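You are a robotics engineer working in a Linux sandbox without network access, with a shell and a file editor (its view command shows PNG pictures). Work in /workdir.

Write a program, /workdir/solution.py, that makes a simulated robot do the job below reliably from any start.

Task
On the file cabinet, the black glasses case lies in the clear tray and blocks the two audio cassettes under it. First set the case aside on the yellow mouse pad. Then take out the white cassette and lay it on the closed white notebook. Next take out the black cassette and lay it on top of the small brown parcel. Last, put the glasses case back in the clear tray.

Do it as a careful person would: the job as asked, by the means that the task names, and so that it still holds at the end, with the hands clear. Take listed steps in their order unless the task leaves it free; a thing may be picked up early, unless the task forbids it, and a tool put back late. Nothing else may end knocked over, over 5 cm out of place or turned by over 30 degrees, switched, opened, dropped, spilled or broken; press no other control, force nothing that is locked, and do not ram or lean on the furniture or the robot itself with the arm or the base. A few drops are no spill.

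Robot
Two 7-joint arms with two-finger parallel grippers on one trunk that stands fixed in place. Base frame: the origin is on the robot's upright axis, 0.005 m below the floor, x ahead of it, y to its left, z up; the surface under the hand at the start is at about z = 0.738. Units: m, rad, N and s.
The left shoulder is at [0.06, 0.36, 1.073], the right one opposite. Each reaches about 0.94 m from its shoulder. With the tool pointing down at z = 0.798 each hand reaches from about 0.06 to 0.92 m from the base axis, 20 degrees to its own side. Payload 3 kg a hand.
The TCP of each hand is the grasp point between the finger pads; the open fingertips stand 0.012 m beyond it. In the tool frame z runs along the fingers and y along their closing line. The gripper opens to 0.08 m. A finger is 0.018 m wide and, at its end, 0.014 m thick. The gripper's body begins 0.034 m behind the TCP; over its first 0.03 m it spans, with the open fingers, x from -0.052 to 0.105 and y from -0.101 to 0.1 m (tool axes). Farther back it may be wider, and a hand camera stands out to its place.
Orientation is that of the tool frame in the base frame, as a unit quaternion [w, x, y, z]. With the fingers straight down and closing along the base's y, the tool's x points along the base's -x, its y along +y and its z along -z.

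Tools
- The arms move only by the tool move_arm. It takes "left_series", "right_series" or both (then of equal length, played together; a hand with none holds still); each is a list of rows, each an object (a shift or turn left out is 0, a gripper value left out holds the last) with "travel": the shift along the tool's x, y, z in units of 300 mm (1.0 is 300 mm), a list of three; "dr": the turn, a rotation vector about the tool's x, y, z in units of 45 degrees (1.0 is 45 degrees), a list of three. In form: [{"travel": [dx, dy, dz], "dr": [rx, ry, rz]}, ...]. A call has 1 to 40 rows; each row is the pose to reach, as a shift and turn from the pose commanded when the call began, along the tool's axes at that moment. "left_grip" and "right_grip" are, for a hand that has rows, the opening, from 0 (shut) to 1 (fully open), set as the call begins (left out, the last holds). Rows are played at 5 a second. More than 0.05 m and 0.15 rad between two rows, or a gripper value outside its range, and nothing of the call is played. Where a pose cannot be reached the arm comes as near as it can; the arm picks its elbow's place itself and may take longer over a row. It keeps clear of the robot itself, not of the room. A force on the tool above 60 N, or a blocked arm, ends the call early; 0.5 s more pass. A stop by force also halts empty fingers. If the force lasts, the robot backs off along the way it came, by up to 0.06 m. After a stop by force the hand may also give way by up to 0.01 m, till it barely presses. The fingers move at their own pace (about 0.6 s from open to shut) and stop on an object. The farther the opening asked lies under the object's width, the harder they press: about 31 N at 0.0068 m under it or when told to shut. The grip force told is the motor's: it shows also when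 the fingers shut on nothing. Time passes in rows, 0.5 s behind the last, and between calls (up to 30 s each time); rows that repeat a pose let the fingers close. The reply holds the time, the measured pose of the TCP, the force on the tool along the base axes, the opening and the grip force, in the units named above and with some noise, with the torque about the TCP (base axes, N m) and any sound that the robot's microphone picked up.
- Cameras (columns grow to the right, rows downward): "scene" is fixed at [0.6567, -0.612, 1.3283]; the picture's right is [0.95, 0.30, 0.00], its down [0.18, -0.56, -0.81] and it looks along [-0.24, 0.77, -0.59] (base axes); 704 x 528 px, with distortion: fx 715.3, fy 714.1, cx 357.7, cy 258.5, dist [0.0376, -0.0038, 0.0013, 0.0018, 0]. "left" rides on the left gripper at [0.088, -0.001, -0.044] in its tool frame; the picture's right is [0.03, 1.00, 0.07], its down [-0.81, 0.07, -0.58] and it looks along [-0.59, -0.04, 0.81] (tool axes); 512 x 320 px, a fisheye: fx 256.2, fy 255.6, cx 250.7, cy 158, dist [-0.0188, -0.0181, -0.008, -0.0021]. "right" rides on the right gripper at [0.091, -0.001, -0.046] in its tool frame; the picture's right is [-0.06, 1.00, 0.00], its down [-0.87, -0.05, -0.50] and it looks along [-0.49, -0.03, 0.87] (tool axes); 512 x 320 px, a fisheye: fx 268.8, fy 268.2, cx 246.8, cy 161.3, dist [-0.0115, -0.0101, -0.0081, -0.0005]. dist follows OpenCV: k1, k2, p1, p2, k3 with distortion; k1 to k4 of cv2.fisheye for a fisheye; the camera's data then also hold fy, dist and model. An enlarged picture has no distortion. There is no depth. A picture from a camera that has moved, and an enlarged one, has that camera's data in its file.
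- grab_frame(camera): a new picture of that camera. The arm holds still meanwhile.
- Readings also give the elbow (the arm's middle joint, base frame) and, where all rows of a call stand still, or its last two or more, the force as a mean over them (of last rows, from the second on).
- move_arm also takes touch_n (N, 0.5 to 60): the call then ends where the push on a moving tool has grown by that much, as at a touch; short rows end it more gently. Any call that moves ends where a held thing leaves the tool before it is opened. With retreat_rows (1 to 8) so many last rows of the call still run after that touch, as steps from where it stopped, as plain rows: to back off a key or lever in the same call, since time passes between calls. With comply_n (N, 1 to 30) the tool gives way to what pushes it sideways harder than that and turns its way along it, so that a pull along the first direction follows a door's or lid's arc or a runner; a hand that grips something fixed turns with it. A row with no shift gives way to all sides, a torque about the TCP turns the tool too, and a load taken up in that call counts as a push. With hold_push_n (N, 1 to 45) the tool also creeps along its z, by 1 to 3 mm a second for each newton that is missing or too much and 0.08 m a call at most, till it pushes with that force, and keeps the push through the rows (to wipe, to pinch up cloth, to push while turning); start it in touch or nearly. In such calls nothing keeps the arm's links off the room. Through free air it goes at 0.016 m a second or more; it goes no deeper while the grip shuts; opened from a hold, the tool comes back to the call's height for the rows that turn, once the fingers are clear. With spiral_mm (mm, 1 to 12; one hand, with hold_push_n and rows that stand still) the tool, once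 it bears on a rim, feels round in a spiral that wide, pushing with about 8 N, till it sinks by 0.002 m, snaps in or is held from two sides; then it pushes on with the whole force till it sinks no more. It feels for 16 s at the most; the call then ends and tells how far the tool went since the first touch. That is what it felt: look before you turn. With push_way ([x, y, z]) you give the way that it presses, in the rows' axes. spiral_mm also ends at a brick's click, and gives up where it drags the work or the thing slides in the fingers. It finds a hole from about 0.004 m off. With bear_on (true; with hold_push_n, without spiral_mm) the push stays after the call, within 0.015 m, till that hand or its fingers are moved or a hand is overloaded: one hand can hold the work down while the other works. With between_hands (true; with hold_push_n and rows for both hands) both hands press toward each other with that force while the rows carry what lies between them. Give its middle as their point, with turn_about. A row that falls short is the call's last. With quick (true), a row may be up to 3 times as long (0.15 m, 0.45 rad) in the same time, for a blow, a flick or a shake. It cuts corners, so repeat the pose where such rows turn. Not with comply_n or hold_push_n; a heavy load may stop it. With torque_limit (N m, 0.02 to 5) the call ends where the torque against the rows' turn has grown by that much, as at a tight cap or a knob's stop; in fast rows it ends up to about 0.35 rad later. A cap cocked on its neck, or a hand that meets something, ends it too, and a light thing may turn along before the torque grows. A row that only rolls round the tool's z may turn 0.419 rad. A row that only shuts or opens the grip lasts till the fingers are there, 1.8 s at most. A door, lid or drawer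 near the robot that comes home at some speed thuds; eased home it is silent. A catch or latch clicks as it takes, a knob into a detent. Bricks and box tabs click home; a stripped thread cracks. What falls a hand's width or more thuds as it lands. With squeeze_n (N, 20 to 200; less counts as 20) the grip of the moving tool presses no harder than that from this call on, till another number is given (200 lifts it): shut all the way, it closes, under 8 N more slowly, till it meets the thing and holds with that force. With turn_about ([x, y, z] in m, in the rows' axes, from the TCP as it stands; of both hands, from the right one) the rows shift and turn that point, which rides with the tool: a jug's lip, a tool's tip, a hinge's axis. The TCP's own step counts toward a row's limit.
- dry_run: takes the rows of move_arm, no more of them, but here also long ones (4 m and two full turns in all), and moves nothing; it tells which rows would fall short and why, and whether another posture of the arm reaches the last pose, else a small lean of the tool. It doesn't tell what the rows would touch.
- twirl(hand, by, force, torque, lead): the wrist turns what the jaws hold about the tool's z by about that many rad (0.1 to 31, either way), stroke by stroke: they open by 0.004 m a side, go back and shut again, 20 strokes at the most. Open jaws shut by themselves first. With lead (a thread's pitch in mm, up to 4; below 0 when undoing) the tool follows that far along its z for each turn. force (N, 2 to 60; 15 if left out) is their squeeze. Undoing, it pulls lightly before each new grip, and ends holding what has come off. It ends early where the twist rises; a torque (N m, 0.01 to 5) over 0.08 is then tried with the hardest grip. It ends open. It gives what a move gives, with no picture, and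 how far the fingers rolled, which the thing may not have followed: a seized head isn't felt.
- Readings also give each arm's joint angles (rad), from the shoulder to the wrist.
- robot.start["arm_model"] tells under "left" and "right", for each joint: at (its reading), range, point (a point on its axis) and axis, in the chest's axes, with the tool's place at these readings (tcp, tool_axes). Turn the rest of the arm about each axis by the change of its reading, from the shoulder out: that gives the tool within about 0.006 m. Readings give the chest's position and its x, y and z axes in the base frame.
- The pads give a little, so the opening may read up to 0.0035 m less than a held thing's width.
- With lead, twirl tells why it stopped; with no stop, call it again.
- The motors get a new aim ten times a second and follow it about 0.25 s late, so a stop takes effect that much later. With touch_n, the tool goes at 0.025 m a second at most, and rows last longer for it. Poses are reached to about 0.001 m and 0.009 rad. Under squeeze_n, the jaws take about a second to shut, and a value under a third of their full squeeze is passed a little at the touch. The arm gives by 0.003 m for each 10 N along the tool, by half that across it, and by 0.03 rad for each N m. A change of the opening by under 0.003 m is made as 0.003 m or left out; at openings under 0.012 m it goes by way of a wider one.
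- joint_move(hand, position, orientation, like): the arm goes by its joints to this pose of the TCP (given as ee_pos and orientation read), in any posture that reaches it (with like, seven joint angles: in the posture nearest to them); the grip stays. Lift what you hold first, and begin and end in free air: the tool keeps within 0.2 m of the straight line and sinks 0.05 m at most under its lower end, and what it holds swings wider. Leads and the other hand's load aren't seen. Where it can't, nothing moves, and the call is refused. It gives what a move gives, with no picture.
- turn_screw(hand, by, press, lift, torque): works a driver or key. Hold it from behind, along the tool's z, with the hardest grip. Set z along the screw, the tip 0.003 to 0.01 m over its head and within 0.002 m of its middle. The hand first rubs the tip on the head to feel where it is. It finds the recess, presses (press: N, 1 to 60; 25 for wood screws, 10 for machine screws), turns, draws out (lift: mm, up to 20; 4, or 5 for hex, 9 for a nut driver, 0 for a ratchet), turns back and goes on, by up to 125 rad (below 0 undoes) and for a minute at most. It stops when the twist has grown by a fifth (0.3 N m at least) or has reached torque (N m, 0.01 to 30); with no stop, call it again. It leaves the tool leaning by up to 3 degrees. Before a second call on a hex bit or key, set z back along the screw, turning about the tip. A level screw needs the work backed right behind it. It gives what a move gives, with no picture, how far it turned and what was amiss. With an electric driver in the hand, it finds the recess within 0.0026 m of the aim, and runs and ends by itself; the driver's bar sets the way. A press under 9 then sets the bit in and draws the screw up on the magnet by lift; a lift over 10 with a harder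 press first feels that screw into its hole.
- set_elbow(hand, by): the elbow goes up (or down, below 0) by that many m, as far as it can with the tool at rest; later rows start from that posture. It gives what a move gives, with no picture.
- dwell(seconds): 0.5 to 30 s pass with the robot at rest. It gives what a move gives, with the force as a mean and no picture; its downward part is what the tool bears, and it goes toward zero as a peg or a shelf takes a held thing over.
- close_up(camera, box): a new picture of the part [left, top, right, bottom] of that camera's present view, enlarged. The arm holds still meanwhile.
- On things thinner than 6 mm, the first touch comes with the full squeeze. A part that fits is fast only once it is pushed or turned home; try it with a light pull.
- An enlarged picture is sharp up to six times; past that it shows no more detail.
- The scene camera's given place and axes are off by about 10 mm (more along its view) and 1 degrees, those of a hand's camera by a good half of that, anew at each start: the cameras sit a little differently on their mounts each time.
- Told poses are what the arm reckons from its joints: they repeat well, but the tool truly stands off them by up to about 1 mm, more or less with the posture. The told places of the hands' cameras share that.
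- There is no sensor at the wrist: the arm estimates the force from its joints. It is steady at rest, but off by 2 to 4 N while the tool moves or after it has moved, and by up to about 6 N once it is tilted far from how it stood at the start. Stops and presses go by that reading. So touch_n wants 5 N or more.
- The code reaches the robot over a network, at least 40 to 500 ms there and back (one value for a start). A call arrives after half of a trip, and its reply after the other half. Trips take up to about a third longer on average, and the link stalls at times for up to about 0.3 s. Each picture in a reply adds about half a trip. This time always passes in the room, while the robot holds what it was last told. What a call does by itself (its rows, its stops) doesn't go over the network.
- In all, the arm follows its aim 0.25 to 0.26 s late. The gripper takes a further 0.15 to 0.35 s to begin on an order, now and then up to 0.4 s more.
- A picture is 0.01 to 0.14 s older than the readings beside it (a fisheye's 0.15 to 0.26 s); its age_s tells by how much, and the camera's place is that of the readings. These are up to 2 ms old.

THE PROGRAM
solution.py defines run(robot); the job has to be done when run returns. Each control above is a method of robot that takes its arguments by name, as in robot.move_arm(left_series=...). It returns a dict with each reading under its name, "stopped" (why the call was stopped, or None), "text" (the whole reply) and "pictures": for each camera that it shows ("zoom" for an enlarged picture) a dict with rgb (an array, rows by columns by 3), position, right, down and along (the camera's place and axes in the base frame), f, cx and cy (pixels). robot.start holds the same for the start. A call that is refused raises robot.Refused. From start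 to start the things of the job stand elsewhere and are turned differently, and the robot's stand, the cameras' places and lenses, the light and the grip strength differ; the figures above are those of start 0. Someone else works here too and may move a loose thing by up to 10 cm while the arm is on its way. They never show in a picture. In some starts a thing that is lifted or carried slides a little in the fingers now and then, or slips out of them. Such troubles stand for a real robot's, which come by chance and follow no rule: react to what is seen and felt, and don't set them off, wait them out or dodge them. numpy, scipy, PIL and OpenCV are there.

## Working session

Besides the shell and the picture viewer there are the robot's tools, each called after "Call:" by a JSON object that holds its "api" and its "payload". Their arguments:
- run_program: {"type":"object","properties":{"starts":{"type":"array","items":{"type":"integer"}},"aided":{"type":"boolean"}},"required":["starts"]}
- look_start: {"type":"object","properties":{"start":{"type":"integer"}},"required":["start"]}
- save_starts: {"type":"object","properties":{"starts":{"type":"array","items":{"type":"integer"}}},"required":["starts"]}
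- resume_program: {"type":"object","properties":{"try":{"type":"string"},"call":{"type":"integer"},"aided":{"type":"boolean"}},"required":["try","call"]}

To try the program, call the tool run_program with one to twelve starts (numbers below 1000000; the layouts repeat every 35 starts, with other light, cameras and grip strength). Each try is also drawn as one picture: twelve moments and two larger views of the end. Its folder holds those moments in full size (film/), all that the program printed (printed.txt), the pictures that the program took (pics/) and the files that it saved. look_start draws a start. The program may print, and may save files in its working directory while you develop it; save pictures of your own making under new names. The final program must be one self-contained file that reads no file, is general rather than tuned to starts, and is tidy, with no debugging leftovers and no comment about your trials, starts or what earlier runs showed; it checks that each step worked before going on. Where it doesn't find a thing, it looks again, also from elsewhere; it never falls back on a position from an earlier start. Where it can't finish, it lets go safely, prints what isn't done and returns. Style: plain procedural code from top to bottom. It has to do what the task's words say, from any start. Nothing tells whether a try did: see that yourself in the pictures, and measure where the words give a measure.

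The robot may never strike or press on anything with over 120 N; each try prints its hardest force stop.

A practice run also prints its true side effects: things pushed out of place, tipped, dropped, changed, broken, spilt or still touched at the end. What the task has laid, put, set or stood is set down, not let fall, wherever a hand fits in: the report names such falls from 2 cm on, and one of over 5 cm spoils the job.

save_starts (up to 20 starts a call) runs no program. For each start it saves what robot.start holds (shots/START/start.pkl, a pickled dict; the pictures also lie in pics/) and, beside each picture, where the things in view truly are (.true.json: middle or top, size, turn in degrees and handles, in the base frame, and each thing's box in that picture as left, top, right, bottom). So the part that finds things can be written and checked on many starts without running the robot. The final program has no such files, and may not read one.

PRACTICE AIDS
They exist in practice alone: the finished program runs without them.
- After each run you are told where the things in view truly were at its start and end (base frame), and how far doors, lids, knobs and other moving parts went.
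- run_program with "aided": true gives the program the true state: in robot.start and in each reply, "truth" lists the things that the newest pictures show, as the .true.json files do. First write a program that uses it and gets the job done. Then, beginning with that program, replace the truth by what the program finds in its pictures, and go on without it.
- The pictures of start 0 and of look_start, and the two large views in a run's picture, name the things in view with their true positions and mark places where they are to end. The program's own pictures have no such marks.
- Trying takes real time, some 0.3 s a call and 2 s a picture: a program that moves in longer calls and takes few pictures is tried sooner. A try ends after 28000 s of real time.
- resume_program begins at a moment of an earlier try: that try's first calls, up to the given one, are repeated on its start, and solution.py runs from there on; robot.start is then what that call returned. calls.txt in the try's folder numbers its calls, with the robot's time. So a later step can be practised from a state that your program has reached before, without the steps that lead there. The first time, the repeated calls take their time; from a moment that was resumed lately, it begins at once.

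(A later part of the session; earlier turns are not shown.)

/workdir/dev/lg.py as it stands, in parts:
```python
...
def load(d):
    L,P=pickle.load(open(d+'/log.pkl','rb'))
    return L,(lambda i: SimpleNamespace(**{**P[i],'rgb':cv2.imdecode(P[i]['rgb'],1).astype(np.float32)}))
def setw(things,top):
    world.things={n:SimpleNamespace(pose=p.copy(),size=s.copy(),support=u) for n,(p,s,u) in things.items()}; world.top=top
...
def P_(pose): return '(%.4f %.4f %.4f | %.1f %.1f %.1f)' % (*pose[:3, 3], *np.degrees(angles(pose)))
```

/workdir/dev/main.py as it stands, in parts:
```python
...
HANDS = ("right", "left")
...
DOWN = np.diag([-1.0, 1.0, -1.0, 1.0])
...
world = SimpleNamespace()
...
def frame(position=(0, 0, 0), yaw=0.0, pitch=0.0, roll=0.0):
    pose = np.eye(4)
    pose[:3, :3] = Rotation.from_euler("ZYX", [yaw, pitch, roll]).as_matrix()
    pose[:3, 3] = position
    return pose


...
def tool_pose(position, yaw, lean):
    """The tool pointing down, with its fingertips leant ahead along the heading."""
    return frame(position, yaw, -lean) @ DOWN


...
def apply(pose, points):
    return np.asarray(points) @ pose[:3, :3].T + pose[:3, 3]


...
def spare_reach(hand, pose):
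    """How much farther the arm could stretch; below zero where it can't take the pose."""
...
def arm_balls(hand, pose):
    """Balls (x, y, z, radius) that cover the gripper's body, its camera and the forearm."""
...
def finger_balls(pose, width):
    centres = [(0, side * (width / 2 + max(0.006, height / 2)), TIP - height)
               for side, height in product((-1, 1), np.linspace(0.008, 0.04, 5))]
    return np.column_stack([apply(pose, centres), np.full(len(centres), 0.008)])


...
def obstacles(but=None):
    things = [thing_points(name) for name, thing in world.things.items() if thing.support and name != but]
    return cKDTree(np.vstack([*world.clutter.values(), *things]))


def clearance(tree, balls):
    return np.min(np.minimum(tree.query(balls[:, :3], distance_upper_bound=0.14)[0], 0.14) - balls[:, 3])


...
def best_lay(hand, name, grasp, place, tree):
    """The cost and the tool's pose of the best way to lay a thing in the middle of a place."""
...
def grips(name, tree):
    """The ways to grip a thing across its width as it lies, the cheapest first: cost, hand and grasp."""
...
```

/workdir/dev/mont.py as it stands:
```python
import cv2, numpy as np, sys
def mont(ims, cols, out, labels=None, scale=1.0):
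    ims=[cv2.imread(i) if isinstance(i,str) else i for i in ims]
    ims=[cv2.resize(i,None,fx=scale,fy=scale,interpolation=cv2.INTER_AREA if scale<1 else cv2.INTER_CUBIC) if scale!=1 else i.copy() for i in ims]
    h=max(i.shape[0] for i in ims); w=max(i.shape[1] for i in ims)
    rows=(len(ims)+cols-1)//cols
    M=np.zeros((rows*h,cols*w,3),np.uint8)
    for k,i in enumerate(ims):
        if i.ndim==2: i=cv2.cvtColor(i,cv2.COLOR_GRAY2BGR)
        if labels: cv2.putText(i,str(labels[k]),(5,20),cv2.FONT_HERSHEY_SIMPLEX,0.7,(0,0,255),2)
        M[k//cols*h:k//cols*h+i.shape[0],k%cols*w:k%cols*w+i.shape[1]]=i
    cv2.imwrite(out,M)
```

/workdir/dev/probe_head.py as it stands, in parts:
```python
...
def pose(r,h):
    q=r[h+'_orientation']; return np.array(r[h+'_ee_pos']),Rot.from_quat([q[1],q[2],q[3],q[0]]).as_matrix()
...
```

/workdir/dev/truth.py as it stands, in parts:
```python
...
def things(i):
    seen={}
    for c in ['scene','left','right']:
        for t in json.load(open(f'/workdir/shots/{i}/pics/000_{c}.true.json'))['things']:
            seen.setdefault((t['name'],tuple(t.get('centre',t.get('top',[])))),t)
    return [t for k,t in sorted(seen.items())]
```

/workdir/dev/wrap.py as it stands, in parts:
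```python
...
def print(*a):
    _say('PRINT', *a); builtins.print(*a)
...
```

```bash
cd /workdir/dev; sed -n 330,680p main.py
```

```text
def in_sight(picture, points):
    """Which points lie within the picture and behind none of its balls."""
    pixels = project(picture, points)
    seen = np.all((pixels > 3) & (pixels < np.array(picture.rgb.shape[1::-1]) - 4), axis=-1)
    rays = points - picture.pose[:3, 3]
    centres = picture.balls[:, :3] - picture.pose[:3, 3]
    along = unit(rays) @ centres.T
    crossed = (centres**2).sum(1) - along**2 < picture.balls[:, 3] ** 2
    return seen & ~np.any(crossed & (along > 0) & (along < np.linalg.norm(rays, axis=-1)[..., None]), axis=-1)


# ---------------------------------------------------------------- outlines

def ring(length, width, radius=0.0, centre=0j, light=True, count=12):
    """Complex points and tangents round a rounded rectangle; the lighter side is on the left."""
    side = (np.arange(count) + 0.5) / count
    points, tangents = [], []
    for quarter, (out, across) in enumerate([(length, width), (width, length)] * 2):
        turn = 1j**quarter
        if across > 2 * radius:
            points.append(turn * (out / 2 + 1j * (side - 0.5) * (across - 2 * radius) * 0.95))
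            tangents.append(np.full(count, turn * 1j))
        if radius:
            arc = np.exp(0.5j * np.pi * side[1::3])
            points.append(turn * (complex(out / 2 - radius, across / 2 - radius) + radius * arc))
            tangents.append(turn * arc * 1j)
    return np.array([centre + np.concatenate(points), np.concatenate(tangents) * (1 if light else -1)])


def stroke(start, end, count=12):
    return np.array([np.linspace(start, end, count + 2)[1:-1], np.full(count, (end - start) / abs(end - start))])


def cassette_face(name):
    """The edges on a cassette's face: window, stripe, hubs, and head guard or label."""
    edges = [ring(0.06, 0.0154, 0.0077, light=False), stroke(-0.045 + 0.0131j, 0.045 + 0.0131j)]
    edges += [ring(0.013, 0.013, 0.0065, centre=x) for x in (-0.021, 0.021)]
    edges = [edge[:, np.abs(edge[0].imag - 0.0075) > 0.002] for edge in edges]
    if name == "white":
        edges += [stroke(-0.035 - 0.031j, -0.03 - 0.0176j, 5), stroke(-0.03 - 0.0176j, 0.03 - 0.0176j, 20),
                  stroke(0.03 - 0.0176j, 0.035 - 0.031j, 5)]
    else:
        edges += [ring(0.091, 0.0414, centre=0.0065j)]
    return np.hstack(edges)


def case_silhouette(size, eye):
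    """The rim of the case, a superellipsoid with a bowed strap, as it is seen from the eye."""
    half = size / 2
    toward = unit(eye / half)
    first = unit(np.cross(toward, [0.01, 1, 0.02]))
    around = np.linspace(0, 2 * np.pi, 64, endpoint=False)[:, None]
    outward = np.cos(around) * first + np.sin(around) * np.cross(toward, first)
    angle, step = np.full_like(around, 1.3), 0.65
    for _ in range(9):
        ray = np.cos(angle) * toward + np.sin(angle) * outward
        girth = np.linalg.norm(ray[:, 1:], 2.9, axis=1, keepdims=True)
        points = half * ray / (np.abs(ray[:, :1]) ** 3.7 + girth**3.7) ** (1 / 3.7)
        normals = np.sign(ray) * np.hstack([np.abs(ray[:, :1]) ** 2.7, girth**0.8 * np.abs(ray[:, 1:]) ** 1.9]) / half
        angle, step = angle + step * np.sign(((eye - points) * normals).sum(1, keepdims=True)), step / 2
    along = points[:, 0]
    strap = spatial(along - 1j * (half[1] + STRAP - 4.3 * along**2), 0) + 0.001 * unit(normals)
    outside = (((strap - points) * normals).sum(1) > 0) & (np.abs(along) < 0.055)
    points[outside] = strap[outside]
    return points, unit(np.cross(eye - points, normals))


def outline(name, size, pose, picture):
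    """Points and tangents, in the base frame, of the edges that a thing shows to a camera."""
    eye = apply(np.linalg.inv(pose), picture.pose[:3, 3])
    length, width, height = size
    if name == "case":
        points, tangents = case_silhouette(size, eye)
        return apply(pose, points), tangents @ pose[:3, :3].T
    if name in CASSETTES:
        points, tangents = cassette_face(name)
    elif name == "tray":
        points, tangents = np.hstack([ring(length, width, 0.025),
                                      ring(length - 0.015, width - 0.013, 0.02, light=False)])
    elif name == "parcel":
        points, tangents = np.hstack([ring(length, width), ring(0.71 * length, 0.6 * width, light=False)])
    else:
        points, tangents = ring(length, width, count=20)
    level = height / 2
    if name in ("pad", "parcel"):
        side_shows = (((complex(*eye[:2]) - points) / tangents).imag < 0) & ((points / tangents).imag < 0)
        level = np.where(side_shows, -level, level)
    return apply(pose, spatial(points, level)), spatial(tangents, 0) @ pose[:3, :3].T


# ---------------------------------------------------------------- matching outlines to pictures

def find_edges(name, picture, points, tangents, reach):
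    """The picture's edges within reach (m) of an outline: their planes through the camera, and their contrast."""
    pixels = project(picture, points)
    ahead = unit(project(picture, points + 1e-4 * tangents) - pixels)
    across = ahead[:, ::-1] * [-1, 1]
    reach = np.clip(reach * picture.focal / np.linalg.norm(points.mean(0) - picture.pose[:3, 3]), 2, 40)
    steps = np.arange(-reach - 3, reach + 3, 0.5)
    line = pixels[:, None] + steps[:, None] * across[:, None]
    profile = np.mean([sample(picture.rgb, line + k * ahead[:, None]) for k in (-1.5, 0, 1.5)], axis=0) @ TINT[name]
    fall = -2 * ndimage.gaussian_filter1d(profile, 2, axis=1, order=1)
    best = np.argmax((fall * np.exp(-0.5 * (steps / reach) ** 2))[:, 4:-4], axis=1) + 4
    before, peak, after = (fall[np.arange(len(best)), best + k] for k in (-1, 0, 1))
    shift = steps[best] + 0.5 * np.clip(0.5 * (after - before) / np.maximum(2 * peak - before - after, 1e-6), -1, 1)
    found = pixels + shift[:, None] * across - picture.centre
    planes = np.column_stack([across, -(found * across).sum(1) / picture.focal])
    return unit(planes) @ picture.pose[:3, :3].T, peak


def fit(name, thing, pictures, reaches, slack):
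    """Fit a thing's outline to the pictures' edges, in one round for each reach.

    Returns the thing, with the share of its outline that the edges support, and the camera's change.
    """
    stretch = np.eye(3, 2) if name == "notebook" else np.array([[name not in CASSETTES, 0]] * 3)
    pose, size, total = thing.pose, thing.size, np.zeros(14)
    for reach in reaches:
        slopes, gaps, hits = [], [], []
        for picture in pictures:
            picture = altered(picture, pose=picture.pose @ frame(total[8:11], *total[:10:-1]))
            points, tangents = outline(name, size, pose, picture)
            planes, contrast = find_edges(name, picture, points, tangents, reach)
            rays, axes = points - picture.pose[:3, 3], picture.pose[:3, :3]
            arms, normals = (points - pose[:3, 3]) @ pose[:3, :3], planes @ pose[:3, :3]
            slope = np.hstack([normals, np.cross(arms, normals), arms * normals @ stretch,
                               -planes @ axes, np.cross(planes, rays) @ axes])
            blur = (0.0004 + np.linalg.norm(rays, axis=1) * (0.001 + 0.3 / picture.focal))[:, None]
            gap = (planes * rays / blur).sum(1)
            seen, clear = in_sight(picture, points), contrast > MIN_CONTRAST[name]
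            slopes.append((slope * slack / blur)[seen & clear])
            gaps.append(gap[seen & clear])
            hits.append((clear * np.exp(-gap**2 / 8))[seen])
        slopes, gaps, hits = np.vstack(slopes), np.concatenate(gaps), np.concatenate(hits)
        step = np.zeros(14)
        for tolerance in (8, 4, 2, 1, 1):
            weighted = slopes.T * 0.1 / (1 + ((gaps + slopes @ step) / tolerance) ** 2)
            step = -np.linalg.solve(weighted @ slopes + np.eye(14), weighted @ gaps + total / np.maximum(slack, 1e-9))
        step *= slack
        total += step
        pose = pose @ frame(step[:3], *step[5:2:-1])
        size = np.clip(size * (1 + stretch @ step[6:8]), *np.outer((0.91, 1.09), SIZE[name]))
    support = hits.sum() / max(len(hits), 0.7 * len(points))
    return SimpleNamespace(pose=pose, size=size, support=support), frame(total[8:11], *total[:10:-1])


def candidates(name, size, picture, centre, radius):
    """The level poses near the centre at which a thing's outline matches the picture best."""
    cell = 0.0015 if name in CASSETTES else 0.003
    count = fft.next_fast_len(int(2 * (radius + 0.7 * size[0]) / cell))
    line = (np.arange(count) - count // 2) * cell
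    grid = line + 1j * line[:, None]
    plane = centre + spatial(grid, 0)
    eye = picture.pose[:3, 3]
    image = cv2.GaussianBlur(picture.rgb @ TINT[name], (0, 0), 0.4 * cell * picture.focal / np.linalg.norm(eye - centre))
    along_y, along_x = np.gradient(cv2.GaussianBlur(sample(image, project(picture, plane)), (0, 0), 0.8))
    slope = (along_x + 1j * along_y) * cv2.resize(in_sight(picture, plane[2::4, 2::4]).astype(float), (count, count))
    spectrum = fft.fft2(ndimage.gaussian_filter(slope / (np.abs(slope) + MIN_CONTRAST[name]), 0.8))
    best, best_yaw = np.full(grid.shape, -1.0), np.zeros(grid.shape)
    for yaw in np.radians(np.arange(0, 360, 8) if name in CARRIED else np.arange(0, 180, 4)):
        points, tangents = outline(name, size, frame(centre, yaw), picture)
        flat = eye + (points - eye) * (centre[2] - eye[2]) / (points[:, 2:] - eye[2]) - centre
        columns, rows = (np.round(flat[:, :2] / cell).astype(int) % count).T
        pattern = np.zeros(grid.shape, complex)
        np.add.at(pattern, (rows, columns), (1j * tangents[:, 0] - tangents[:, 1]) / len(points))
        score = fft.ifft2(spectrum * fft.fft2(pattern).conj()).real
        best, best_yaw = np.maximum(best, score), np.where(score > best, yaw, best_yaw)
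    best[np.abs(grid) > radius] = -1
    poses = []
    for _ in range(4):
        peak = np.unravel_index(np.argmax(best), best.shape)
        poses.append(frame(plane[peak], best_yaw[peak]))
        best[np.abs(grid - grid[peak]) < 0.012] = -1
    return poses


def brightness(picture, pose, points):
    return sample(picture.rgb, project(picture, apply(pose, points))).sum(-1) + 10


def strap_contrast(case, picture, side):
    """How clearly a thin dark band runs along one side of the case."""
    along, out = np.meshgrid(np.linspace(-0.02, 0.02, 15), case.size[1] / 2 + np.arange(0, 0.018, 0.0005))
    profile = np.log(brightness(picture, case.pose, spatial(along + 1j * side * out, 0)))
    return np.median((ndimage.grey_closing(profile, (15, 1)) - profile)[10:24].max(0))


def is_lookalike(name, thing, pictures):
    """Whether a match is really the other cassette, or the white writing pad under the tray."""
    if name in CASSETTES:
        spots = np.array([[-0.043 - 0.025j, 0.043 - 0.025j], [-0.038, 0.038]])
        picture = max(pictures, key=lambda view: in_sight(view, thing.pose[:3, 3]))
        shell, label = brightness(picture, thing.pose, spatial(spots, thing.size[2] / 2)).mean(1)
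        return (shell > 0.6 * label) != (name == "white")
    return name == "notebook" and np.linalg.norm((thing.pose - world.things["tray"].pose)[:2, 3]) < 0.1


def detect(name, guess, pictures, radius):
    """The best fit of a thing within the radius of a guess at it."""
    coarse = 0.003 if name in CASSETTES else 0.008
    slack = LOOSE if name in CARRIED else FLAT
    fits = [fit(name, guess, pictures, FINE, slack)[0]]
    for picture in pictures:
        for pose in [guess.pose] + candidates(name, guess.size, picture, guess.pose[:3, 3], radius):
            thing = fit(name, altered(guess, pose=pose), [picture], [coarse, coarse / 2], slack)[0]
            fits.append(fit(name, thing, pictures, [coarse] + FINE, slack)[0])
    fits = [thing for thing in fits if not is_lookalike(name, thing, pictures)]
    if not fits:
        return altered(guess, support=0)
    best = max(fits, key=lambda thing: thing.support)
    if name == "case":
        turn = strap_contrast(best, pictures[0], 1) > strap_contrast(best, pictures[0], -1) + 0.2
    else:
        turn = name not in CASSETTES and best.pose[:3, 0] @ guess.pose[:3, 0] < 0
    return fit(name, altered(best, pose=best.pose @ frame(yaw=np.pi * turn)), pictures, FINE, slack)[0]


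def raised_points(pictures):
    """Points of whatever stands up from the cabinet, by matching pictures taken side by side."""
    main = pictures[0]
    eye, shape = main.pose[:3, 3], main.rgb.shape[:2]
    pixels = np.dstack(np.meshgrid(np.arange(shape[1]), np.arange(shape[0])))
    rays = np.dstack([(pixels - main.centre) / main.focal, np.ones(shape)]) @ main.pose[:3, :3].T
    details = [cv2.GaussianBlur(picture.rgb, (0, 0), 0.7) - cv2.GaussianBlur(picture.rgb, (0, 0), 2)
               for picture in pictures]
    depths = 1 / np.linspace(1 / 2.0, 1 / 0.3, 110)
    costs = np.empty((len(depths), *shape), np.float32)
    for index, depth in enumerate(depths):
        misfit = sum(cv2.absdiff(sample(detail, project(picture, eye + depth * rays)), details[0])
                     for picture, detail in zip(pictures[1:], details[1:]))
        costs[index] = cv2.blur(cv2.cvtColor(misfit, cv2.COLOR_RGB2GRAY), (5, 5))
    best, lowest = costs.argmin(0), costs.min(0)
    for index, cost in enumerate(costs):
        cost[np.abs(best - index) <= 3] = np.inf
    points = (eye + depths[best][..., None] * rays)[(costs.min(0) > 1.4 * lowest + 0.5) & (best < len(depths) - 1)]
    points = points[(points[:, 2] > world.top + 0.025) & (np.linalg.norm(points - WORK_MIDDLE, axis=1) < 0.7)]
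    points = points[in_sight(main, points)]
    patch = np.pi * (0.015 * main.focal / np.linalg.norm(points - eye, axis=1)) ** 2
    return points[cKDTree(points).query_ball_point(points, 0.015, return_length=True) > 0.15 * patch]


# ---------------------------------------------------------------- finding things

def recognise(name, pictures, radius):
    """Update a thing's pose from the pictures. Returns whether they show it."""
    known = world.things[name]
    hiding = [thing_balls(other, thing.pose) for other, thing in world.things.items()
              if other in CARRIED and other != name and thing.support]
    pictures = [altered(picture, balls=np.vstack([picture.balls, *hiding])) for picture in pictures]
    guesses = [known]
    if name in CARRIED:
        guesses += [altered(known, pose=frame([*known.pose[:2, 3], world.top + known.size[2] / 2 + level]))
                    for level in (0.006, 0.03, 0.06)]
    for guess in guesses:
        thing = detect(name, guess, pictures, radius)
        if thing.support >= MIN_SUPPORT[name]:
            yaw, pitch, roll = angles(thing.pose)
            if name == "case" and abs(roll) < 0.3:
                thing.pose = frame(thing.pose[:3, 3], yaw, pitch)  # it rocks on its round back
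            world.things[name] = thing
            return True
    return False


def look_at(name):
    """Look at a thing with both hands from where they are. Returns whether it was seen."""
    centre = world.things[name].pose[:3, 3]
    near, far = sorted(HANDS, key=lambda hand: np.linalg.norm(tcp(hand)[:3, 3] - centre))
    return recognise(name, [take_picture(near, centre, 0.14), take_picture(far, centre, 0.21)], 0.13)


def locate(name):
    """Find a thing: where it was last seen, else from other sides, else anywhere on the cabinet."""
    if look_at(name):
        return
    centre = world.things[name].pose[:3, 3]
    hands = sorted(HANDS, key=lambda hand: np.linalg.norm(SHOULDER[hand] - centre))
    for (spot, radius, distance), hand, turn in product(((centre, 0.2, 0.28), (WORK_MIDDLE, 0.45, 0.48)), hands, (-1, 1)):
        pictures = pictures_round(hand, spot, radius, ((0, -0.25, distance), (turn, 0, distance)))
        if pictures and recognise(name, pictures, radius + np.linalg.norm((spot - centre)[:2])):
            return
    raise Setback(f"the {LABEL[name]} is nowhere to be seen")


def survey(hand):
    """Map, with a margin, what else stands on the cabinet."""
    pictures = []
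    inward = -np.sign(SHOULDER[hand][1]) * watch_pose(hand)[:3, 1]
    for offset in (0.16 * inward, 0.08 * (inward + UP), 0.08 * inward, np.zeros(3)):
        travel(hand, frame(offset) @ watch_pose(hand))
        pictures.append(take_picture(hand, WORK_MIDDLE + 0.08 * UP, 0.45))
    points = raised_points(pictures[2:] + pictures[:2])
    for thing in world.things.values():
        if thing.support:
            beyond = np.abs(apply(np.linalg.inv(thing.pose), points)) - thing.size / 2
            points = points[np.any(beyond > [0.05, 0.05, 0.025], axis=1)]
    cells = np.unique(np.round(points / 0.01), axis=0)[:, None] + list(product((-1, 0, 1), repeat=3))
    world.clutter[hand] = 0.01 * np.unique(cells.reshape(-1, 3), axis=0)


def calibrate(hand):
    """Find how a hand's camera truly sits, and the cabinet's height, from views all round the mouse pad."""
    for turn in (None, 0, -0.8, 0.8):
        overview = ([take_picture(hand, WORK_MIDDLE, 0.5)] if turn is None
                    else pictures_round(hand, WORK_MIDDLE, 0.5, [(turn, -0.2, 0.5)]))
        if not overview or not recognise("pad", overview, 0.45):
            continue
        pictures = overview + pictures_round(hand, world.things["pad"].pose[:3, 3], 0.135, ROUND_VIEWS)
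        pad, change = fit("pad", world.things["pad"], pictures, [0.03, 0.03, 0.015, 0.008] + FINE, WITH_CAMERA)
        if len(pictures) >= 5 and pad.support > 0.93:
            world.correction[hand] = change
            world.things["pad"], world.top = pad, pad.pose[2, 3] - pad.size[2] / 2
            return park(hand)
    raise Setback(f"the {hand} camera could not be set up on the mouse pad")


def expect(name, position, base):
    """Note where to look first for a thing that has not been seen yet."""
    size = np.array(SIZE[name])
    world.things[name] = SimpleNamespace(pose=frame([*position[:2], base + size[2] / 2]), size=size, support=0)


def explore():
    """Raise the hands, set up their cameras and find the things."""
    for hand in HANDS:
        above = raised(tcp(hand), max(0, 1.12 - tcp(hand)[2, 3]))
        follow(hand, between(tcp(hand), above) + between(above, watch_pose(hand)))
    for hand in HANDS:
        survey(hand)
    expect("pad", WORK_MIDDLE, world.top)
    for hand in HANDS:
        calibrate(hand)
    overview = [take_picture(hand, WORK_MIDDLE, 0.42) for hand in HANDS]
    for name, level in (("case", 0.03), ("tray", 0.004), ("notebook", 0), ("parcel", 0)):
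        expect(name, world.things["case"].pose[:3, 3] if name == "tray" else WORK_MIDDLE, world.top + level)
        if name == "tray" or not recognise(name, overview, 0.45):
            locate(name)
    for name, level in (("white", SIZE["black"][2]), ("black", 0)):
        expect(name, world.things["tray"].pose[:3, 3], surface("tray")[2, 3] + level)


# ---------------------------------------------------------------- planning

def surface(place):
    """The middle of the face on which things are laid."""
    thing = world.things[place]
    return raised(thing.pose, TRAY_FLOOR - thing.size[2] / 2 if place == "tray" else thing.size[2] / 2)


def rests_on(name, place):
    thing = world.things[name]
```

```bash
cd /workdir/dev; sed -n 680,1100p main.py; cat wrap.py
```

```text
    thing = world.things[name]
    pose = np.linalg.inv(surface(place)) @ thing.pose
    return (np.linalg.norm(pose[:2, 3]) < world.things[place].size[1] / 4
            and abs(pose[2, 3] - thing.size[2] / 2) < 0.009 and abs(pose[2, 0]) < 0.12)


def pose_cost(hand, pose, tree):
    """How awkward a pose is: near the end of the reach, near other things or with the wrist wound up."""
    spare = spare_reach(hand, pose)
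    room = clearance(tree, np.vstack([arm_balls(hand, pose), arm_balls(hand, raised(pose, 0.05))])) if spare > 0 else -1
    if room < -0.012:
        return np.inf
    winding = 1 + wrist(hand, pose)[1] @ pose[:3, 0]
    return 30 * max(0, 0.015 - spare) + 2 * max(0, 1 - room / 0.015) ** 2 + 0.2 * winding


def best_lay(hand, name, grasp, place, tree):
    """The cost and the tool's pose of the best way to lay a thing in the middle of a place."""
    aside = STRAP / 2 if name == "case" else 0
    options = []
    for turn in (0, np.pi) if name == "case" else np.radians(np.arange(0, 360, 15)):
        pose = surface(place) @ frame(yaw=turn) @ frame([0, aside, world.things[name].size[2] / 2]) @ grasp
        options.append((pose_cost(hand, pose, tree) + 0.2 * (abs(np.sin(2 * turn)) + abs(np.sin(turn))), pose))
    return min(options, key=lambda option: option[0])


def grips(name, tree):
    """The ways to grip a thing across its width as it lies, the cheapest first: cost, hand and grasp."""
    options = []
    for turn, lean, shift in product((0, np.pi), (-0.4, -0.2, 0, 0.1, 0.2, 0.3, 0.4), (-0.03, -0.015, 0, 0.01, 0.02, 0.03)):
        if name == "case":
            if lean > 0 and shift < 0.09 * lean:  # the camera would come down on it
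                continue
            middle, width = (0, -STRAP / 2, 0.002), OPEN
        else:
            middle, width = (0, 0, TIP * np.cos(lean) + 0.007 * abs(np.sin(lean)) - 0.0025), 0.067
        grasp = frame(middle, turn) @ tool_pose([-shift, 0, 0], 0, lean)
        pose = world.things[name].pose @ grasp
        squeeze = max(0, -clearance(tree, finger_balls(pose, width)))
        failures = sum(not differ(pose, failed) for failed in world.failed_grips)
        cost = 1.5 * (abs(lean) + np.arccos(min(1, -pose[2, 2]))) + 1000 * shift**2 + 10 * abs(shift) + 300 * squeeze + failures
        if squeeze < 0.005:
            options += [(cost + pose_cost(hand, pose, tree), hand, grasp) for hand in HANDS]
    return sorted((option for option in options if option[0] < np.inf), key=lambda option: option[0])


def choose_plan(name, place):
    """The hand and grasp with which to take a thing, and whether to the place or to a stopover."""
    tree = obstacles(but=name)
    targets = {place: 0}
    if STOPOVER[name] != place and not rests_on(name, STOPOVER[name]):
        targets[STOPOVER[name]] = 1.5
    best, plan = np.inf, None
    for (cost, hand, grasp), (target, detour) in product(grips(name, tree), targets.items()):
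        if cost + detour < best:
            cost += detour + best_lay(hand, name, grasp, target, tree)[0]
            if cost < best:
                best, plan = cost, SimpleNamespace(name=name, hand=hand, grasp=grasp, target=target)
    return plan


# ---------------------------------------------------------------- handling

def pick_up(plan):
    """Look at the thing from just above it and grip it, unless it has been moved. Returns whether it is held."""
    name, hand = plan.name, plan.hand
    planned = world.things[name].pose
    park(OTHER[hand])
    travel(hand, raised(planned @ plan.grasp, 0.08, planned[:3, 2]))
    set_grip(hand, OPEN if name == "case" else 0.071)
    if not look_at(name) or differ(planned, world.things[name].pose):
        return False
    thing = world.things[name]
    pose, normal = thing.pose @ plan.grasp, thing.pose[:3, 2]
    glide(hand, raised(pose, thing.size[2] + 0.003, normal))
    if name in CASSETTES:  # the fingers narrow on the way down, to fit between the tray's walls
        feel(hand, raised(pose, 0.004, normal))
        set_grip(hand, 0.067)
    feel(hand, pose)
    if (tcp(hand) - pose)[:3, 3] @ normal < 0.005:
        set_grip(hand, 0)
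        if thing.size[1] - 0.008 < opening(hand) < thing.size[1] + (STRAP if name == "case" else 0) + 0.004:
            world.held = altered(plan, grasp=np.linalg.inv(thing.pose) @ tcp(hand), origin=tcp(hand))
            return True
        set_grip(hand, opening(hand) + 0.01)
    world.failed_grips.append(pose)
    raise Setback(f"the fingers did not get round the {LABEL[name]}")


def still_holding():
    set_grip(world.held.hand, 0)
    return opening(world.held.hand) > 0.03


def aim():
    """See how the thing sits in the fingers now. Returns the tool's pose that lays it on its target."""
    held = world.held
    hand, name, thing = held.hand, held.name, world.things[held.name]
    pictures = [take_picture(side, thing.pose[:3, 3], 0.1) for side in (hand, OTHER[hand])]
    guesses = [altered(thing, pose=thing.pose @ frame([slide, 0, 0], 0, pitch))
               for slide, pitch in product((0, -0.007, 0.007), (0, -0.15, 0.15))]
    seen = max((fit(name, guess, pictures, [0.006, 0.004] + FINE, GRIPPED)[0] for guess in guesses),
               key=lambda match: match.support)
    pose = seen.pose if seen.support >= MIN_SUPPORT[name] else thing.pose
    yaw, pitch, _ = angles(pose)
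    tree = obstacles(but=name)
    for share in (1, 0.5, 0):  # level it as far as the arm's reach allows
        grasp = np.linalg.inv(frame(pose[:3, 3], yaw, share * pitch)) @ tcp(hand)
        cost, goal = best_lay(hand, name, grasp, held.target, tree)
        if cost < np.inf:
            held.grasp = grasp
            return goal
    return lay_pose()


def lay_pose():
    held = world.held
    cost, goal = best_lay(held.hand, held.name, held.grasp, held.target, obstacles(but=held.name))
    if cost == np.inf:
        raise Setback(f"the {LABEL[held.target]} is out of reach with this grip")
    return goal


def release():
    """Open just enough to clear the thing, the case's strap included, and lift the hand off."""
    hand, thing = world.held.hand, world.things[world.held.name]
    overhang = max(0, thing.size[1] + STRAP - 0.002 - opening(hand)) if world.held.name == "case" else 0
    world.held = None
    set_grip(hand, opening(hand) + overhang + 0.009)
    glide(hand, raised(tcp(hand), overhang / 2, -thing.pose[:3, 1]))
    glide(hand, raised(tcp(hand), 0.08))


def put_down():
    """Carry the held thing over its target, check that this is still there, and set it down by touch."""
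    hand, name, target = world.held.hand, world.held.name, world.held.target
    hover = 0.052 if target == "tray" else 0.03
    for _ in range(4):
        planned = world.things[target].pose
        travel(hand, raised(lay_pose(), hover))
        if not look_at(target):
            travel(hand, raised(tcp(hand), 0.07))
            if not look_at(target):
                raise Setback(f"the {LABEL[target]} is not where it was")
        if differ(planned, world.things[target].pose):
            continue
        world.things[target].pose = planned  # that was seen with nothing in the way
        goal = aim()
        glide(hand, raised(goal, hover - 0.008))
        if not still_holding():
            raise Setback(f"the {LABEL[name]} slipped out")
        feel(hand, raised(goal, -0.012))
        if tcp(hand)[2, 3] < goal[2, 3] + 0.012:
            return release()
        if not still_holding():
            raise Setback(f"the {LABEL[name]} slipped out")
    raise Setback(f"the {LABEL[name]} does not come down on the {LABEL[target]}")


def back_off():
    """Put back what is still held, and lift the hands clear."""
    if world.held and still_holding():
        hand = world.held.hand
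        with suppress(Setback):
            travel(hand, raised(world.held.origin, 0.055))
        feel(hand, raised(tcp(hand), world.top - tcp(hand)[2, 3]))
        release()
    world.held = None
    for hand in HANDS:
        if tcp(hand)[2, 3] < world.top + 0.13:
            play(hand, between(tcp(hand), raised(tcp(hand), world.top + 0.14 - tcp(hand)[2, 3]), 0.015))
        set_grip(hand, OPEN)


def transfer(name, place):
    """Move a thing to a place, and look again after each try till it is seen to rest there."""
    world.failed_grips = []
    laid = False
    for _ in range(12):
        locate(name)
        locate(place)
        if laid and rests_on(name, place):
            return
        laid = False
        plan = choose_plan(name, place)
        if not plan:
            break
        try:
            if pick_up(plan):
                put_down()
                laid = True
        except Setback as setback:
            print(f"Trying the {LABEL[name]} again: {setback}")
            back_off()
    if not rests_on(name, place):
        raise Setback(f"the {LABEL[name]} could not be brought to the {LABEL[place]}")


def run(robot):
    world.robot, world.reading, world.held = robot, robot.start, None
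    world.things, world.top = {}, WORK_MIDDLE[2]
    world.clutter = {hand: np.zeros((0, 3)) for hand in HANDS}
    world.correction = {hand: np.eye(4) for hand in HANDS}
    world.mount = {hand: np.linalg.inv(tcp(hand)) @ camera_pose(robot.start["pictures"][hand]) for hand in HANDS}
    undone = list(STEPS)
    try:
        explore()
        for name, place in STEPS:
            for hand in HANDS:
                park(OTHER[hand])
                survey(hand)
            transfer(name, place)
            undone.remove((name, place))
        for hand in HANDS:
            park(hand)
        for name, place in STEPS[1:]:
            undone = [(name, place)]
            locate(name)
            locate(place)
            if not rests_on(name, place):
                transfer(name, place)
        print("Done: the cassettes lie on the notebook and the parcel, and the glasses case is back in the tray.")
    except (Setback, robot.Refused) as setback:
        print(f"Stopped: {setback}.")
        print("Not done:", "; ".join(f"{LABEL[name]} to the {LABEL[place]}" for name, place in undone))
    with suppress(Setback):
        back_off()
        for hand in HANDS:
            park(hand)


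# ======== development wrapper
import pickle, time, builtins, traceback
_LOG, _PICS, _TXT = [], [], []
def _say(*a):
    _TXT.append('%6.1f ' % world.reading['t'] + ' '.join(str(x) for x in a))
def _p(pose): return '(%.4f %.4f %.4f | %.1f %.1f %.1f)' % (*pose[:3, 3], *np.degrees(angles(pose)))
def _wrap(name):
    def deco(f):
        orig = globals()[name]
        globals()[name] = lambda *a, **k: f(orig, *a, **k)
    return deco
_NAMES = {'case': 'glasses case', 'pad': 'mouse pad', 'notebook': 'notebook', 'parcel': 'small parcel', 'tray': 'clear tray', 'white': 'audio cassette', 'black': 'audio cassette'}
def _err(name, pose):
    T = [t for t in _R.truth if t['name'] == _NAMES[name]]
    if not T: return ''
    t = min(T, key=lambda t: np.linalg.norm(pose[:3, 3] - t['centre']))
    return 'ERR %s yaw %.0f tilt %s' % (((pose[:3, 3] - t['centre']) @ pose[:3, :3] * 1000).round().astype(int), (np.degrees(angles(pose)[0]) - t['yaw'] + 45) % 90 - 45, t.get('tilt'))
class _Robot:
    def __init__(s, r): s.r, s.start, s.Refused, s.truth, s.n = r, r.start, r.Refused, [], 0
    def move_arm(s, **k):
        s.n += 1; r = s.r.move_arm(**k)
        extra = [l for l in r['text'].split('chest axes')[-1].split('\n')[1:] if l.strip()]
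        if (r['stopped'] and 'touch_n' not in k) or any('ound' in l for l in extra): _say('  STOP call', s.n, (r['stopped'] or '')[:70], [l for l in extra if 'ound' in l])
        return r
    def close_up(s, **k):
        s.n += 1; r = s.r.close_up(**k)
        new = r.get('truth') or []
        s.truth = new + [t for t in s.truth if t['name'] not in {u['name'] for u in new}]
        return r
def _things(): return {n: (t.pose.copy(), t.size.copy(), t.support) for n, t in world.things.items()}
@_wrap('take_picture')
def _(o, hand, *a):
    p = o(hand, *a); p.id = len(_PICS); _PICS.append({**vars(p), 'rgb': cv2.imencode('.jpg', p.rgb.astype(np.uint8), [1, 97])[1], 'hand': hand}); return p
@_wrap('recognise')
def _(o, name, pictures, radius):
    before = _things(); ok = o(name, pictures, radius); t = world.things[name]
    _LOG.append(dict(kind='recognise', name=name, pics=[p.id for p in pictures], radius=radius, before=before, after=_things(), ok=ok, top=world.top, truth=_R.truth))
    d = np.linalg.norm((before[name][0] - t.pose)[:3, 3])
    _say('  see#%d' % (len(_LOG) - 1), name, '%.2f' % t.support if ok else 'FAILED', _p(t.pose), 'L %.3f' % t.size[0], 'MOVED %.3f' % d if d > 0.01 and before[name][2] else '', _err(name, t.pose))
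    return ok
@_wrap('raised_points')
def _(o, pictures):
    X = o(pictures); _LOG.append(dict(kind='survey', pics=[p.id for p in pictures], points=X.astype(np.float32), top=world.top, things=_things(), truth=_R.truth)); return X
@_wrap('fit')
def _(o, name, thing, pictures, reaches, slack):
    r = o(name, thing, pictures, reaches, slack)
    if slack is WITH_CAMERA: _say('calib', len(pictures), '%.3f' % r[0].support, _p(r[1]), _err(name, r[0].pose))
    _R.fits.append(r[0]); del _R.fits[:-9]
    return r
@_wrap('choose_plan')
def _(o, name, place):
    t0 = time.process_time(); p = o(name, place)
    _LOG.append(dict(kind='plan', name=name, place=place, things=_things(), clutter=dict(world.clutter), top=world.top, reading={k: v for k, v in world.reading.items() if k not in ('pictures', 'truth')}))
    if p:
        tree = obstacles(but=name); G = world.things[name].pose @ p.grasp; c, Q = best_lay(p.hand, name, p.grasp, p.target, tree)
        _say('PLAN#%d' % (len(_LOG) - 1), name, p.target, p.hand, 'call', _R.n, _p(p.grasp @ DOWN), 'cost %.2f %.2f' % (pose_cost(p.hand, G, tree), c), 'room %.3f %.3f' % (clearance(tree, arm_balls(p.hand, G)), clearance(tree, arm_balls(p.hand, Q))), 'finger %.4f' % clearance(tree, finger_balls(G, OPEN if name == 'case' else 0.067)), '%.1fs' % (time.process_time() - t0))
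    else: _say('PLAN#%d NONE' % (len(_LOG) - 1), name, 'call', _R.n)
    return p
@_wrap('feel')
def _(o, hand, goal, *a, **k):
    r = o(hand, goal, *a, **k); _say('  feel', ((tcp(hand) - goal)[:3, 3] * 1000).round(1), (world.reading['stopped'] or ':').split(':')[1][:16]); return r
@_wrap('pick_up')
def _(o, plan):
    r = o(plan)
    if r: _say('  grip %.4f of %.4f force' % (opening(plan.hand), world.things[plan.name].size[1]), world.reading[plan.hand + '_grip_force'], 'call', _R.n)
    return r
@_wrap('aim')
def _(o):
    h = world.held; was = world.things[h.name].pose.copy(); before = _things(); r = o(); b = max(_R.fits, key=lambda f: f.support)
    _LOG.append(dict(kind='aim', name=h.name, pics=[len(_PICS) - 2, len(_PICS) - 1], before=before, after={h.name: (b.pose, b.size, b.support)}, top=world.top))
    _say('  aim#%d %.2f' % (len(_LOG) - 1, b.support), _p(np.linalg.inv(was) @ b.pose), 'w %.4f' % opening(h.hand), _err(h.name, b.pose)); return r
@_wrap('follow')
def _(o, hand, poses):
    if len(poses) > 6:
        tree = obstacles(but=world.held and world.held.name)
        room = clearance(tree, np.vstack([arm_balls(hand, p) for p in poses]))
        if room < 0.008: _say('  tight %.3f' % room)
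        if world.held: _say('  carry height %.3f' % (max((p @ np.linalg.inv(world.held.grasp))[2, 3] for p in poses) - world.things[world.held.name].size[2] / 2 - world.top))
    return o(hand, poses)
def print(*a):
    _say('PRINT', *a); builtins.print(*a)
@_wrap('run')
def _(o, robot):
    global _R
    _R = _Robot(robot); _R.fits = []
    try: o(_R)
    except Exception: _say(traceback.format_exc()); print('CRASH', traceback.format_exc()[-100:])
    finally:
        _say('cpu', time.process_time())
        open('trace.txt', 'w').write('\n'.join(_TXT) + '\n'); pickle.dump((_LOG, _PICS), open('log.pkl', 'wb'))
```

```bash
cd /workdir; ls; ls dev; ls runs 2>/dev/null | tail -20; cat dev/dp.py; cat dev/lg.py; cat dev/vl.py; cat dev/rr.py; cat dev/ed.py
```

```text
dev
pics
runs
shots
solution.py
start0
tmp
avg.py
cal0.py
collect.py
dp.py
ed.py
ev.py
ev1.py
ev2.py
ev3.py
ev4.py
ev5.py
ev6.py
geo.py
lg.py
main.py
mont.py
motion.py
probe2_head.py
probe_head.py
rr.py
shape.py
shape2.py
truth.py
v1.py
vision.py
vision0.py
vl.py
vs.py
wrap.py
005_start6
006_start1
006_start11
006_start13
006_start14
006_start15
006_start16
006_start19
006_start2
006_start3
006_start5
006_start7
006_start9
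007_start1
008_start1
008_start19
008_start5
008_start6
009_start1
009_start6
from lg import *
L,pic=load('/workdir/runs/'+sys.argv[1]); e=L[int(sys.argv[2])]; setw(e['things'],e['top']); world.clutter=e['clutter']; world.reading=e['reading']; world.failed_grips=[]; world.held=None
name,place=e['name'],e['place']; tree=obstacles(but=name)
for n,t in world.things.items(): print(n,P_(t.pose),round(t.support,2))
G=grips(name,tree); print(len(G))
for c,h,g in G[:8]:
    p=world.things[name].pose@g; c2,q=best_lay(h,name,g,place,tree)
    print(h,P_(g@DOWN),'%.2f %.2f spare %.3f %.3f room %.3f %.3f'%(c,c2,spare_reach(h,p),spare_reach(h,q),clearance(tree,arm_balls(h,p)),clearance(tree,arm_balls(h,q))))
X=np.vstack(list(world.clutter.values())); loc=apply(np.linalg.inv(world.things[name].pose),X); near=loc[np.linalg.norm(loc,axis=1)<0.12]; print(len(near),near[::max(1,len(near)//8)]*1000)
if len(sys.argv)>3:
  for lean,shift in product((.1,.2,.3,.4),(.02,.03)):
    for turn in (0,np.pi):
        g=frame((0,-.005,.002),turn)@tool_pose([-shift,0,0],0,lean); p=world.things[name].pose@g
        if max(spare_reach(h,p) for h in HANDS)>-.03: print(lean,shift,turn,[round(spare_reach(h,p),3) for h in HANDS],round(clearance(tree,arm_balls('right',p)),3),round(clearance(tree,finger_balls(p,.08)),4))
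import pickle,glob,sys,time
sys.path.insert(0,'/workdir/dev')
from mont import mont
exec(open('/workdir/dev/main.py').read())
np.set_printoptions(precision=1,suppress=True,linewidth=170)
def load(d):
    L,P=pickle.load(open(d+'/log.pkl','rb'))
    return L,(lambda i: SimpleNamespace(**{**P[i],'rgb':cv2.imdecode(P[i]['rgb'],1).astype(np.float32)}))
def setw(things,top):
    world.things={n:SimpleNamespace(pose=p.copy(),size=s.copy(),support=u) for n,(p,s,u) in things.items()}; world.top=top
def bgr(p): return p.rgb[...,::-1].astype(np.uint8).copy()
def draw(p,name,t,im=None,col=(0,255,0)):
    im=bgr(p) if im is None else im; X=outline(name,t.size,t.pose,p)[0]
    for u,s in zip(project(p,X),in_sight(p,X)): cv2.circle(im,tuple(np.clip(u,-999,999).round().astype(int)),1,col if s else (0,0,255),-1)
    return im
def T(v): return SimpleNamespace(pose=v[0],size=v[1],support=v[2])
def P_(pose): return '(%.4f %.4f %.4f | %.1f %.1f %.1f)' % (*pose[:3, 3], *np.degrees(angles(pose)))
from lg import *
ims=[];lab=[]
for a in sys.argv[1:]:
    d,ks=a.split(':'); L,pic=load('/workdir/runs/'+d)
    for k in ks.split(','):
        e=L[int(k)]
        for i in e['pics']: ims.append(draw(pic(i),e['name'],T(e['after'][e['name']]))); lab.append(d[4:]+'#'+k)
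mont(ims,4 if len(ims)<=12 else 6,'/workdir/tmp/a.png',lab,0.8 if len(ims)<=12 else 0.6)
from lg import *
NAMES = {'case': 'glasses case', 'pad': 'mouse pad', 'notebook': 'notebook', 'parcel': 'small parcel', 'tray': 'clear tray', 'white': 'audio cassette', 'black': 'audio cassette'}
def err(name,pose,truth):
    Tt=[t for t in truth if t['name']==NAMES[name]]
    if not Tt: return None
    t=min(Tt,key=lambda t: np.linalg.norm(pose[:3,3]-t['centre']))
    return np.r_[(pose[:3,3]-t['centre'])@pose[:3,:3]*1000,(np.degrees(angles(pose)[0])-t['yaw']+45)%90-45].round().astype(int)
if __name__=='__main__':
  for d in sorted(glob.glob('/workdir/runs/'+sys.argv[1])):
    L,pic=load(d); s=d[-7:]
    for k,e in enumerate(L):
        if e['kind']=='recognise' and (e['name'] in sys.argv[2].split(',') or str(k) in sys.argv[2].split(',')):
            setw(e['before'],e['top']); ok=recognise(e['name'],[pic(i) for i in e['pics']],e['radius']); t=world.things[e['name']]
            s+=' | #%d %s %s L%.0f'%(k,'%.2f'%t.support if ok else 'FAIL',err(e['name'],t.pose,e['truth']),t.size[0]*1000)
    print(s)
def edit(*pairs,f='/workdir/dev/main.py'):
    s=open(f).read()
    for a,b in zip(pairs[::2],pairs[1::2]):
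        assert s.count(a)==1,(s.count(a),a)
        s=s.replace(a,b)
    open(f,'w').write(s)
```

```bash
cd /workdir/dev; grep PLAN ../runs/009_start6/trace.txt; tail -12 ../runs/009_start6/trace.txt
cat > dp6.py <<'E'
from lg import *
L,pic=load('/workdir/runs/009_start6'); k=[i for i,e in enumerate(L) if e['kind']=='plan'][0]; e=L[k]; setw(e['things'],e['top']); world.reading=e['reading']; world.failed_grips=[]; world.held=None
S=[s for s in L[:k] if s['kind']=='survey'][-2:]; world.clutter={}
for hand,s in zip(HANDS,S):
    points=s['points']
    for thing in world.things.values():
        if thing.support:
            beyond = np.abs(apply(np.linalg.inv(thing.pose), points)) - thing.size / 2
            points = points[np.any(beyond > [0.05, 0.05, 0.025], axis=1)]
    cells = np.unique(np.round(points / 0.01), axis=0)[:, None] + list(product((-1, 0, 1), repeat=3))
    world.clutter[hand] = 0.01 * np.unique(cells.reshape(-1, 3), axis=0)
name='case';tree=obstacles(but=name)
G=grips(name,tree); print(len(G))
for c,h,g in G[:8]:
    p=world.things[name].pose@g; c2,q=best_lay(h,name,g,'pad',tree)
    b=arm_balls(h,p); d=tree.query(b[:,:3])[0]-b[:,3]
    print(h,P_(g@DOWN),'%.2f %.2f spare %.3f %.3f room %.3f %.3f'%(c,c2,spare_reach(h,p),spare_reach(h,q),clearance(tree,arm_balls(h,p)),clearance(tree,arm_balls(h,q))),d.argmin())
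E
python dp6.py
```

```text
 128.1 PLAN#12 NONE case call 74
  67.7   see#3 pad 1.00 (0.5232 -0.0829 0.7391 | 72.0 0.0 0.0) L 0.194  ERR [-8 -2  0] yaw -0 tilt 0
  94.9 calib 8 0.988 (0.0024 0.0003 -0.0069 | 0.0 0.3 0.4) ERR [ 1  1 -1] yaw 0 tilt 0
 100.0   see#4 case 0.90 (0.8623 -0.0568 0.7832 | -131.7 2.2 0.0) L 0.153  ERR [ 1  2 -4] yaw 1 tilt 0
 100.0   see#5 tray 0.75 (0.8589 -0.0545 0.7602 | 44.9 0.0 0.0) L 0.195  ERR [ 0  3 -1] yaw -2 tilt 0
 100.0   see#6 notebook 0.90 (0.6578 0.1371 0.7429 | 48.2 0.0 0.0) L 0.203  ERR [-1  3 -1] yaw 0 tilt 0
 100.0   see#7 parcel 0.89 (0.8914 0.2013 0.7667 | 36.8 0.0 0.0) L 0.128  ERR [-2  0 -1] yaw -0 tilt 0
 128.1   see#10 case 0.89 (0.8625 -0.0564 0.7837 | -132.0 1.9 0.0) L 0.154  ERR [ 0  2 -3] yaw 1 tilt 0
 128.1   see#11 pad 0.93 (0.5247 -0.0734 0.7382 | 71.9 0.0 0.0) L 0.195  ERR [ 2  0 -1] yaw -0 tilt 0
 128.1 PLAN#12 NONE case call 74
 128.1 PRINT Stopped: the glasses case could not be brought to the mouse pad.
 128.1 PRINT Not done: glasses case to the mouse pad; white cassette to the notebook; black cassette to the parcel; glasses case to the tray
 136.8 cpu 20.293864504
0
```

```bash
cd /workdir/dev; cat >> dp6.py <<'E'
np.set_printoptions(precision=3)
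for lean,shift in product((.1,.2,.25,.3,.4),(.02,.03)):
    for turn in (0,np.pi):
        g=frame((0,-.005,.002),turn)@tool_pose([-shift,0,0],0,lean); p=world.things[name].pose@g
        h='right';b=arm_balls(h,p); dd,ii=tree.query(b[:,:3]); d=dd-b[:,3]
        if spare_reach(h,p)>-.03: print(lean,shift,turn,round(spare_reach(h,p),3),round(d.min(),3),d.argmin(),apply(np.linalg.inv(world.things['tray'].pose),tree.data[ii[d.argmin()]]),round(clearance(tree,finger_balls(p,.08)),4))
E
python dp6.py; python vs.py '009_start6' 2 ; cat vs.py
```

```text
0
0.1 0.02 3.141592653589793 -0.018 -0.012 24 [-0.272  0.037  0.2  ] 0.0086
0.1 0.03 3.141592653589793 -0.009 -0.015 24 [-0.272  0.037  0.2  ] 0.0081
0.2 0.02 3.141592653589793 -0.003 -0.016 24 [-0.272  0.037  0.2  ] 0.0085
0.2 0.03 3.141592653589793 0.006 -0.017 23 [-0.258  0.023  0.2  ] 0.0081
0.25 0.02 3.141592653589793 0.004 -0.018 23 [-0.258  0.023  0.2  ] 0.0085
0.25 0.03 3.141592653589793 0.013 -0.022 23 [-0.258  0.023  0.2  ] 0.0081
0.3 0.02 3.141592653589793 0.011 -0.023 23 [-0.258  0.023  0.2  ] 0.0085
0.3 0.03 3.141592653589793 0.019 -0.028 23 [-0.265  0.03   0.2  ] 0.0081
0.4 0.02 3.141592653589793 0.022 -0.032 23 [-0.265  0.03   0.2  ] 0.0085
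0.4 0.03 3.141592653589793 0.03 -0.038 23 [-0.272  0.037  0.2  ] 0.0081
from lg import *
ims=[];lab=[]
for d in sorted(glob.glob('/workdir/runs/'+sys.argv[1])):
    L,pic=load(d); S=[e for e in L if e['kind']=='survey']; k=int(sys.argv[2]) if len(sys.argv)>2 else 0; S=S[k:k+2]
    mp=np.full((512,512,3),60,np.uint8)
    for e in S:
        p=pic(e['pics'][0]); im=bgr(p); world.top=e['top']; X=raised_points([pic(i) for i in e['pics']]) if len(sys.argv)>3 else e['points']; X=X[np.argsort(X[:,2])]
        col=cv2.applyColorMap(np.clip((X[:,2]-e['top'])/.3*255,0,255).astype(np.uint8)[:,None],cv2.COLORMAP_JET)[:,0]
        for x,u,c in zip(X,project(p,X).round().astype(int),col):
            im[u[1],u[0]]=c; cv2.circle(mp,(int((x[0]-.15)/.0022),int((.7-x[1])/.0022)),1,c.tolist(),-1)
        ims.append(im); lab.append(d[-7:])
    for t in e['truth']:
        if 'size' in t and 'centre' in t and max(t['size'])<0.3:
            B=cv2.boxPoints(((t['centre'][0],t['centre'][1]),tuple(t['size'][:2]),t['yaw'])); cv2.polylines(mp,[np.column_stack([(B[:,0]-.15)/.0022,(.7-B[:,1])/.0022]).astype(np.int32)],True,(255,255,255))
    ims.append(mp); lab.append('')
mont(ims,6,'/workdir/tmp/a.png',lab,0.62)
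```

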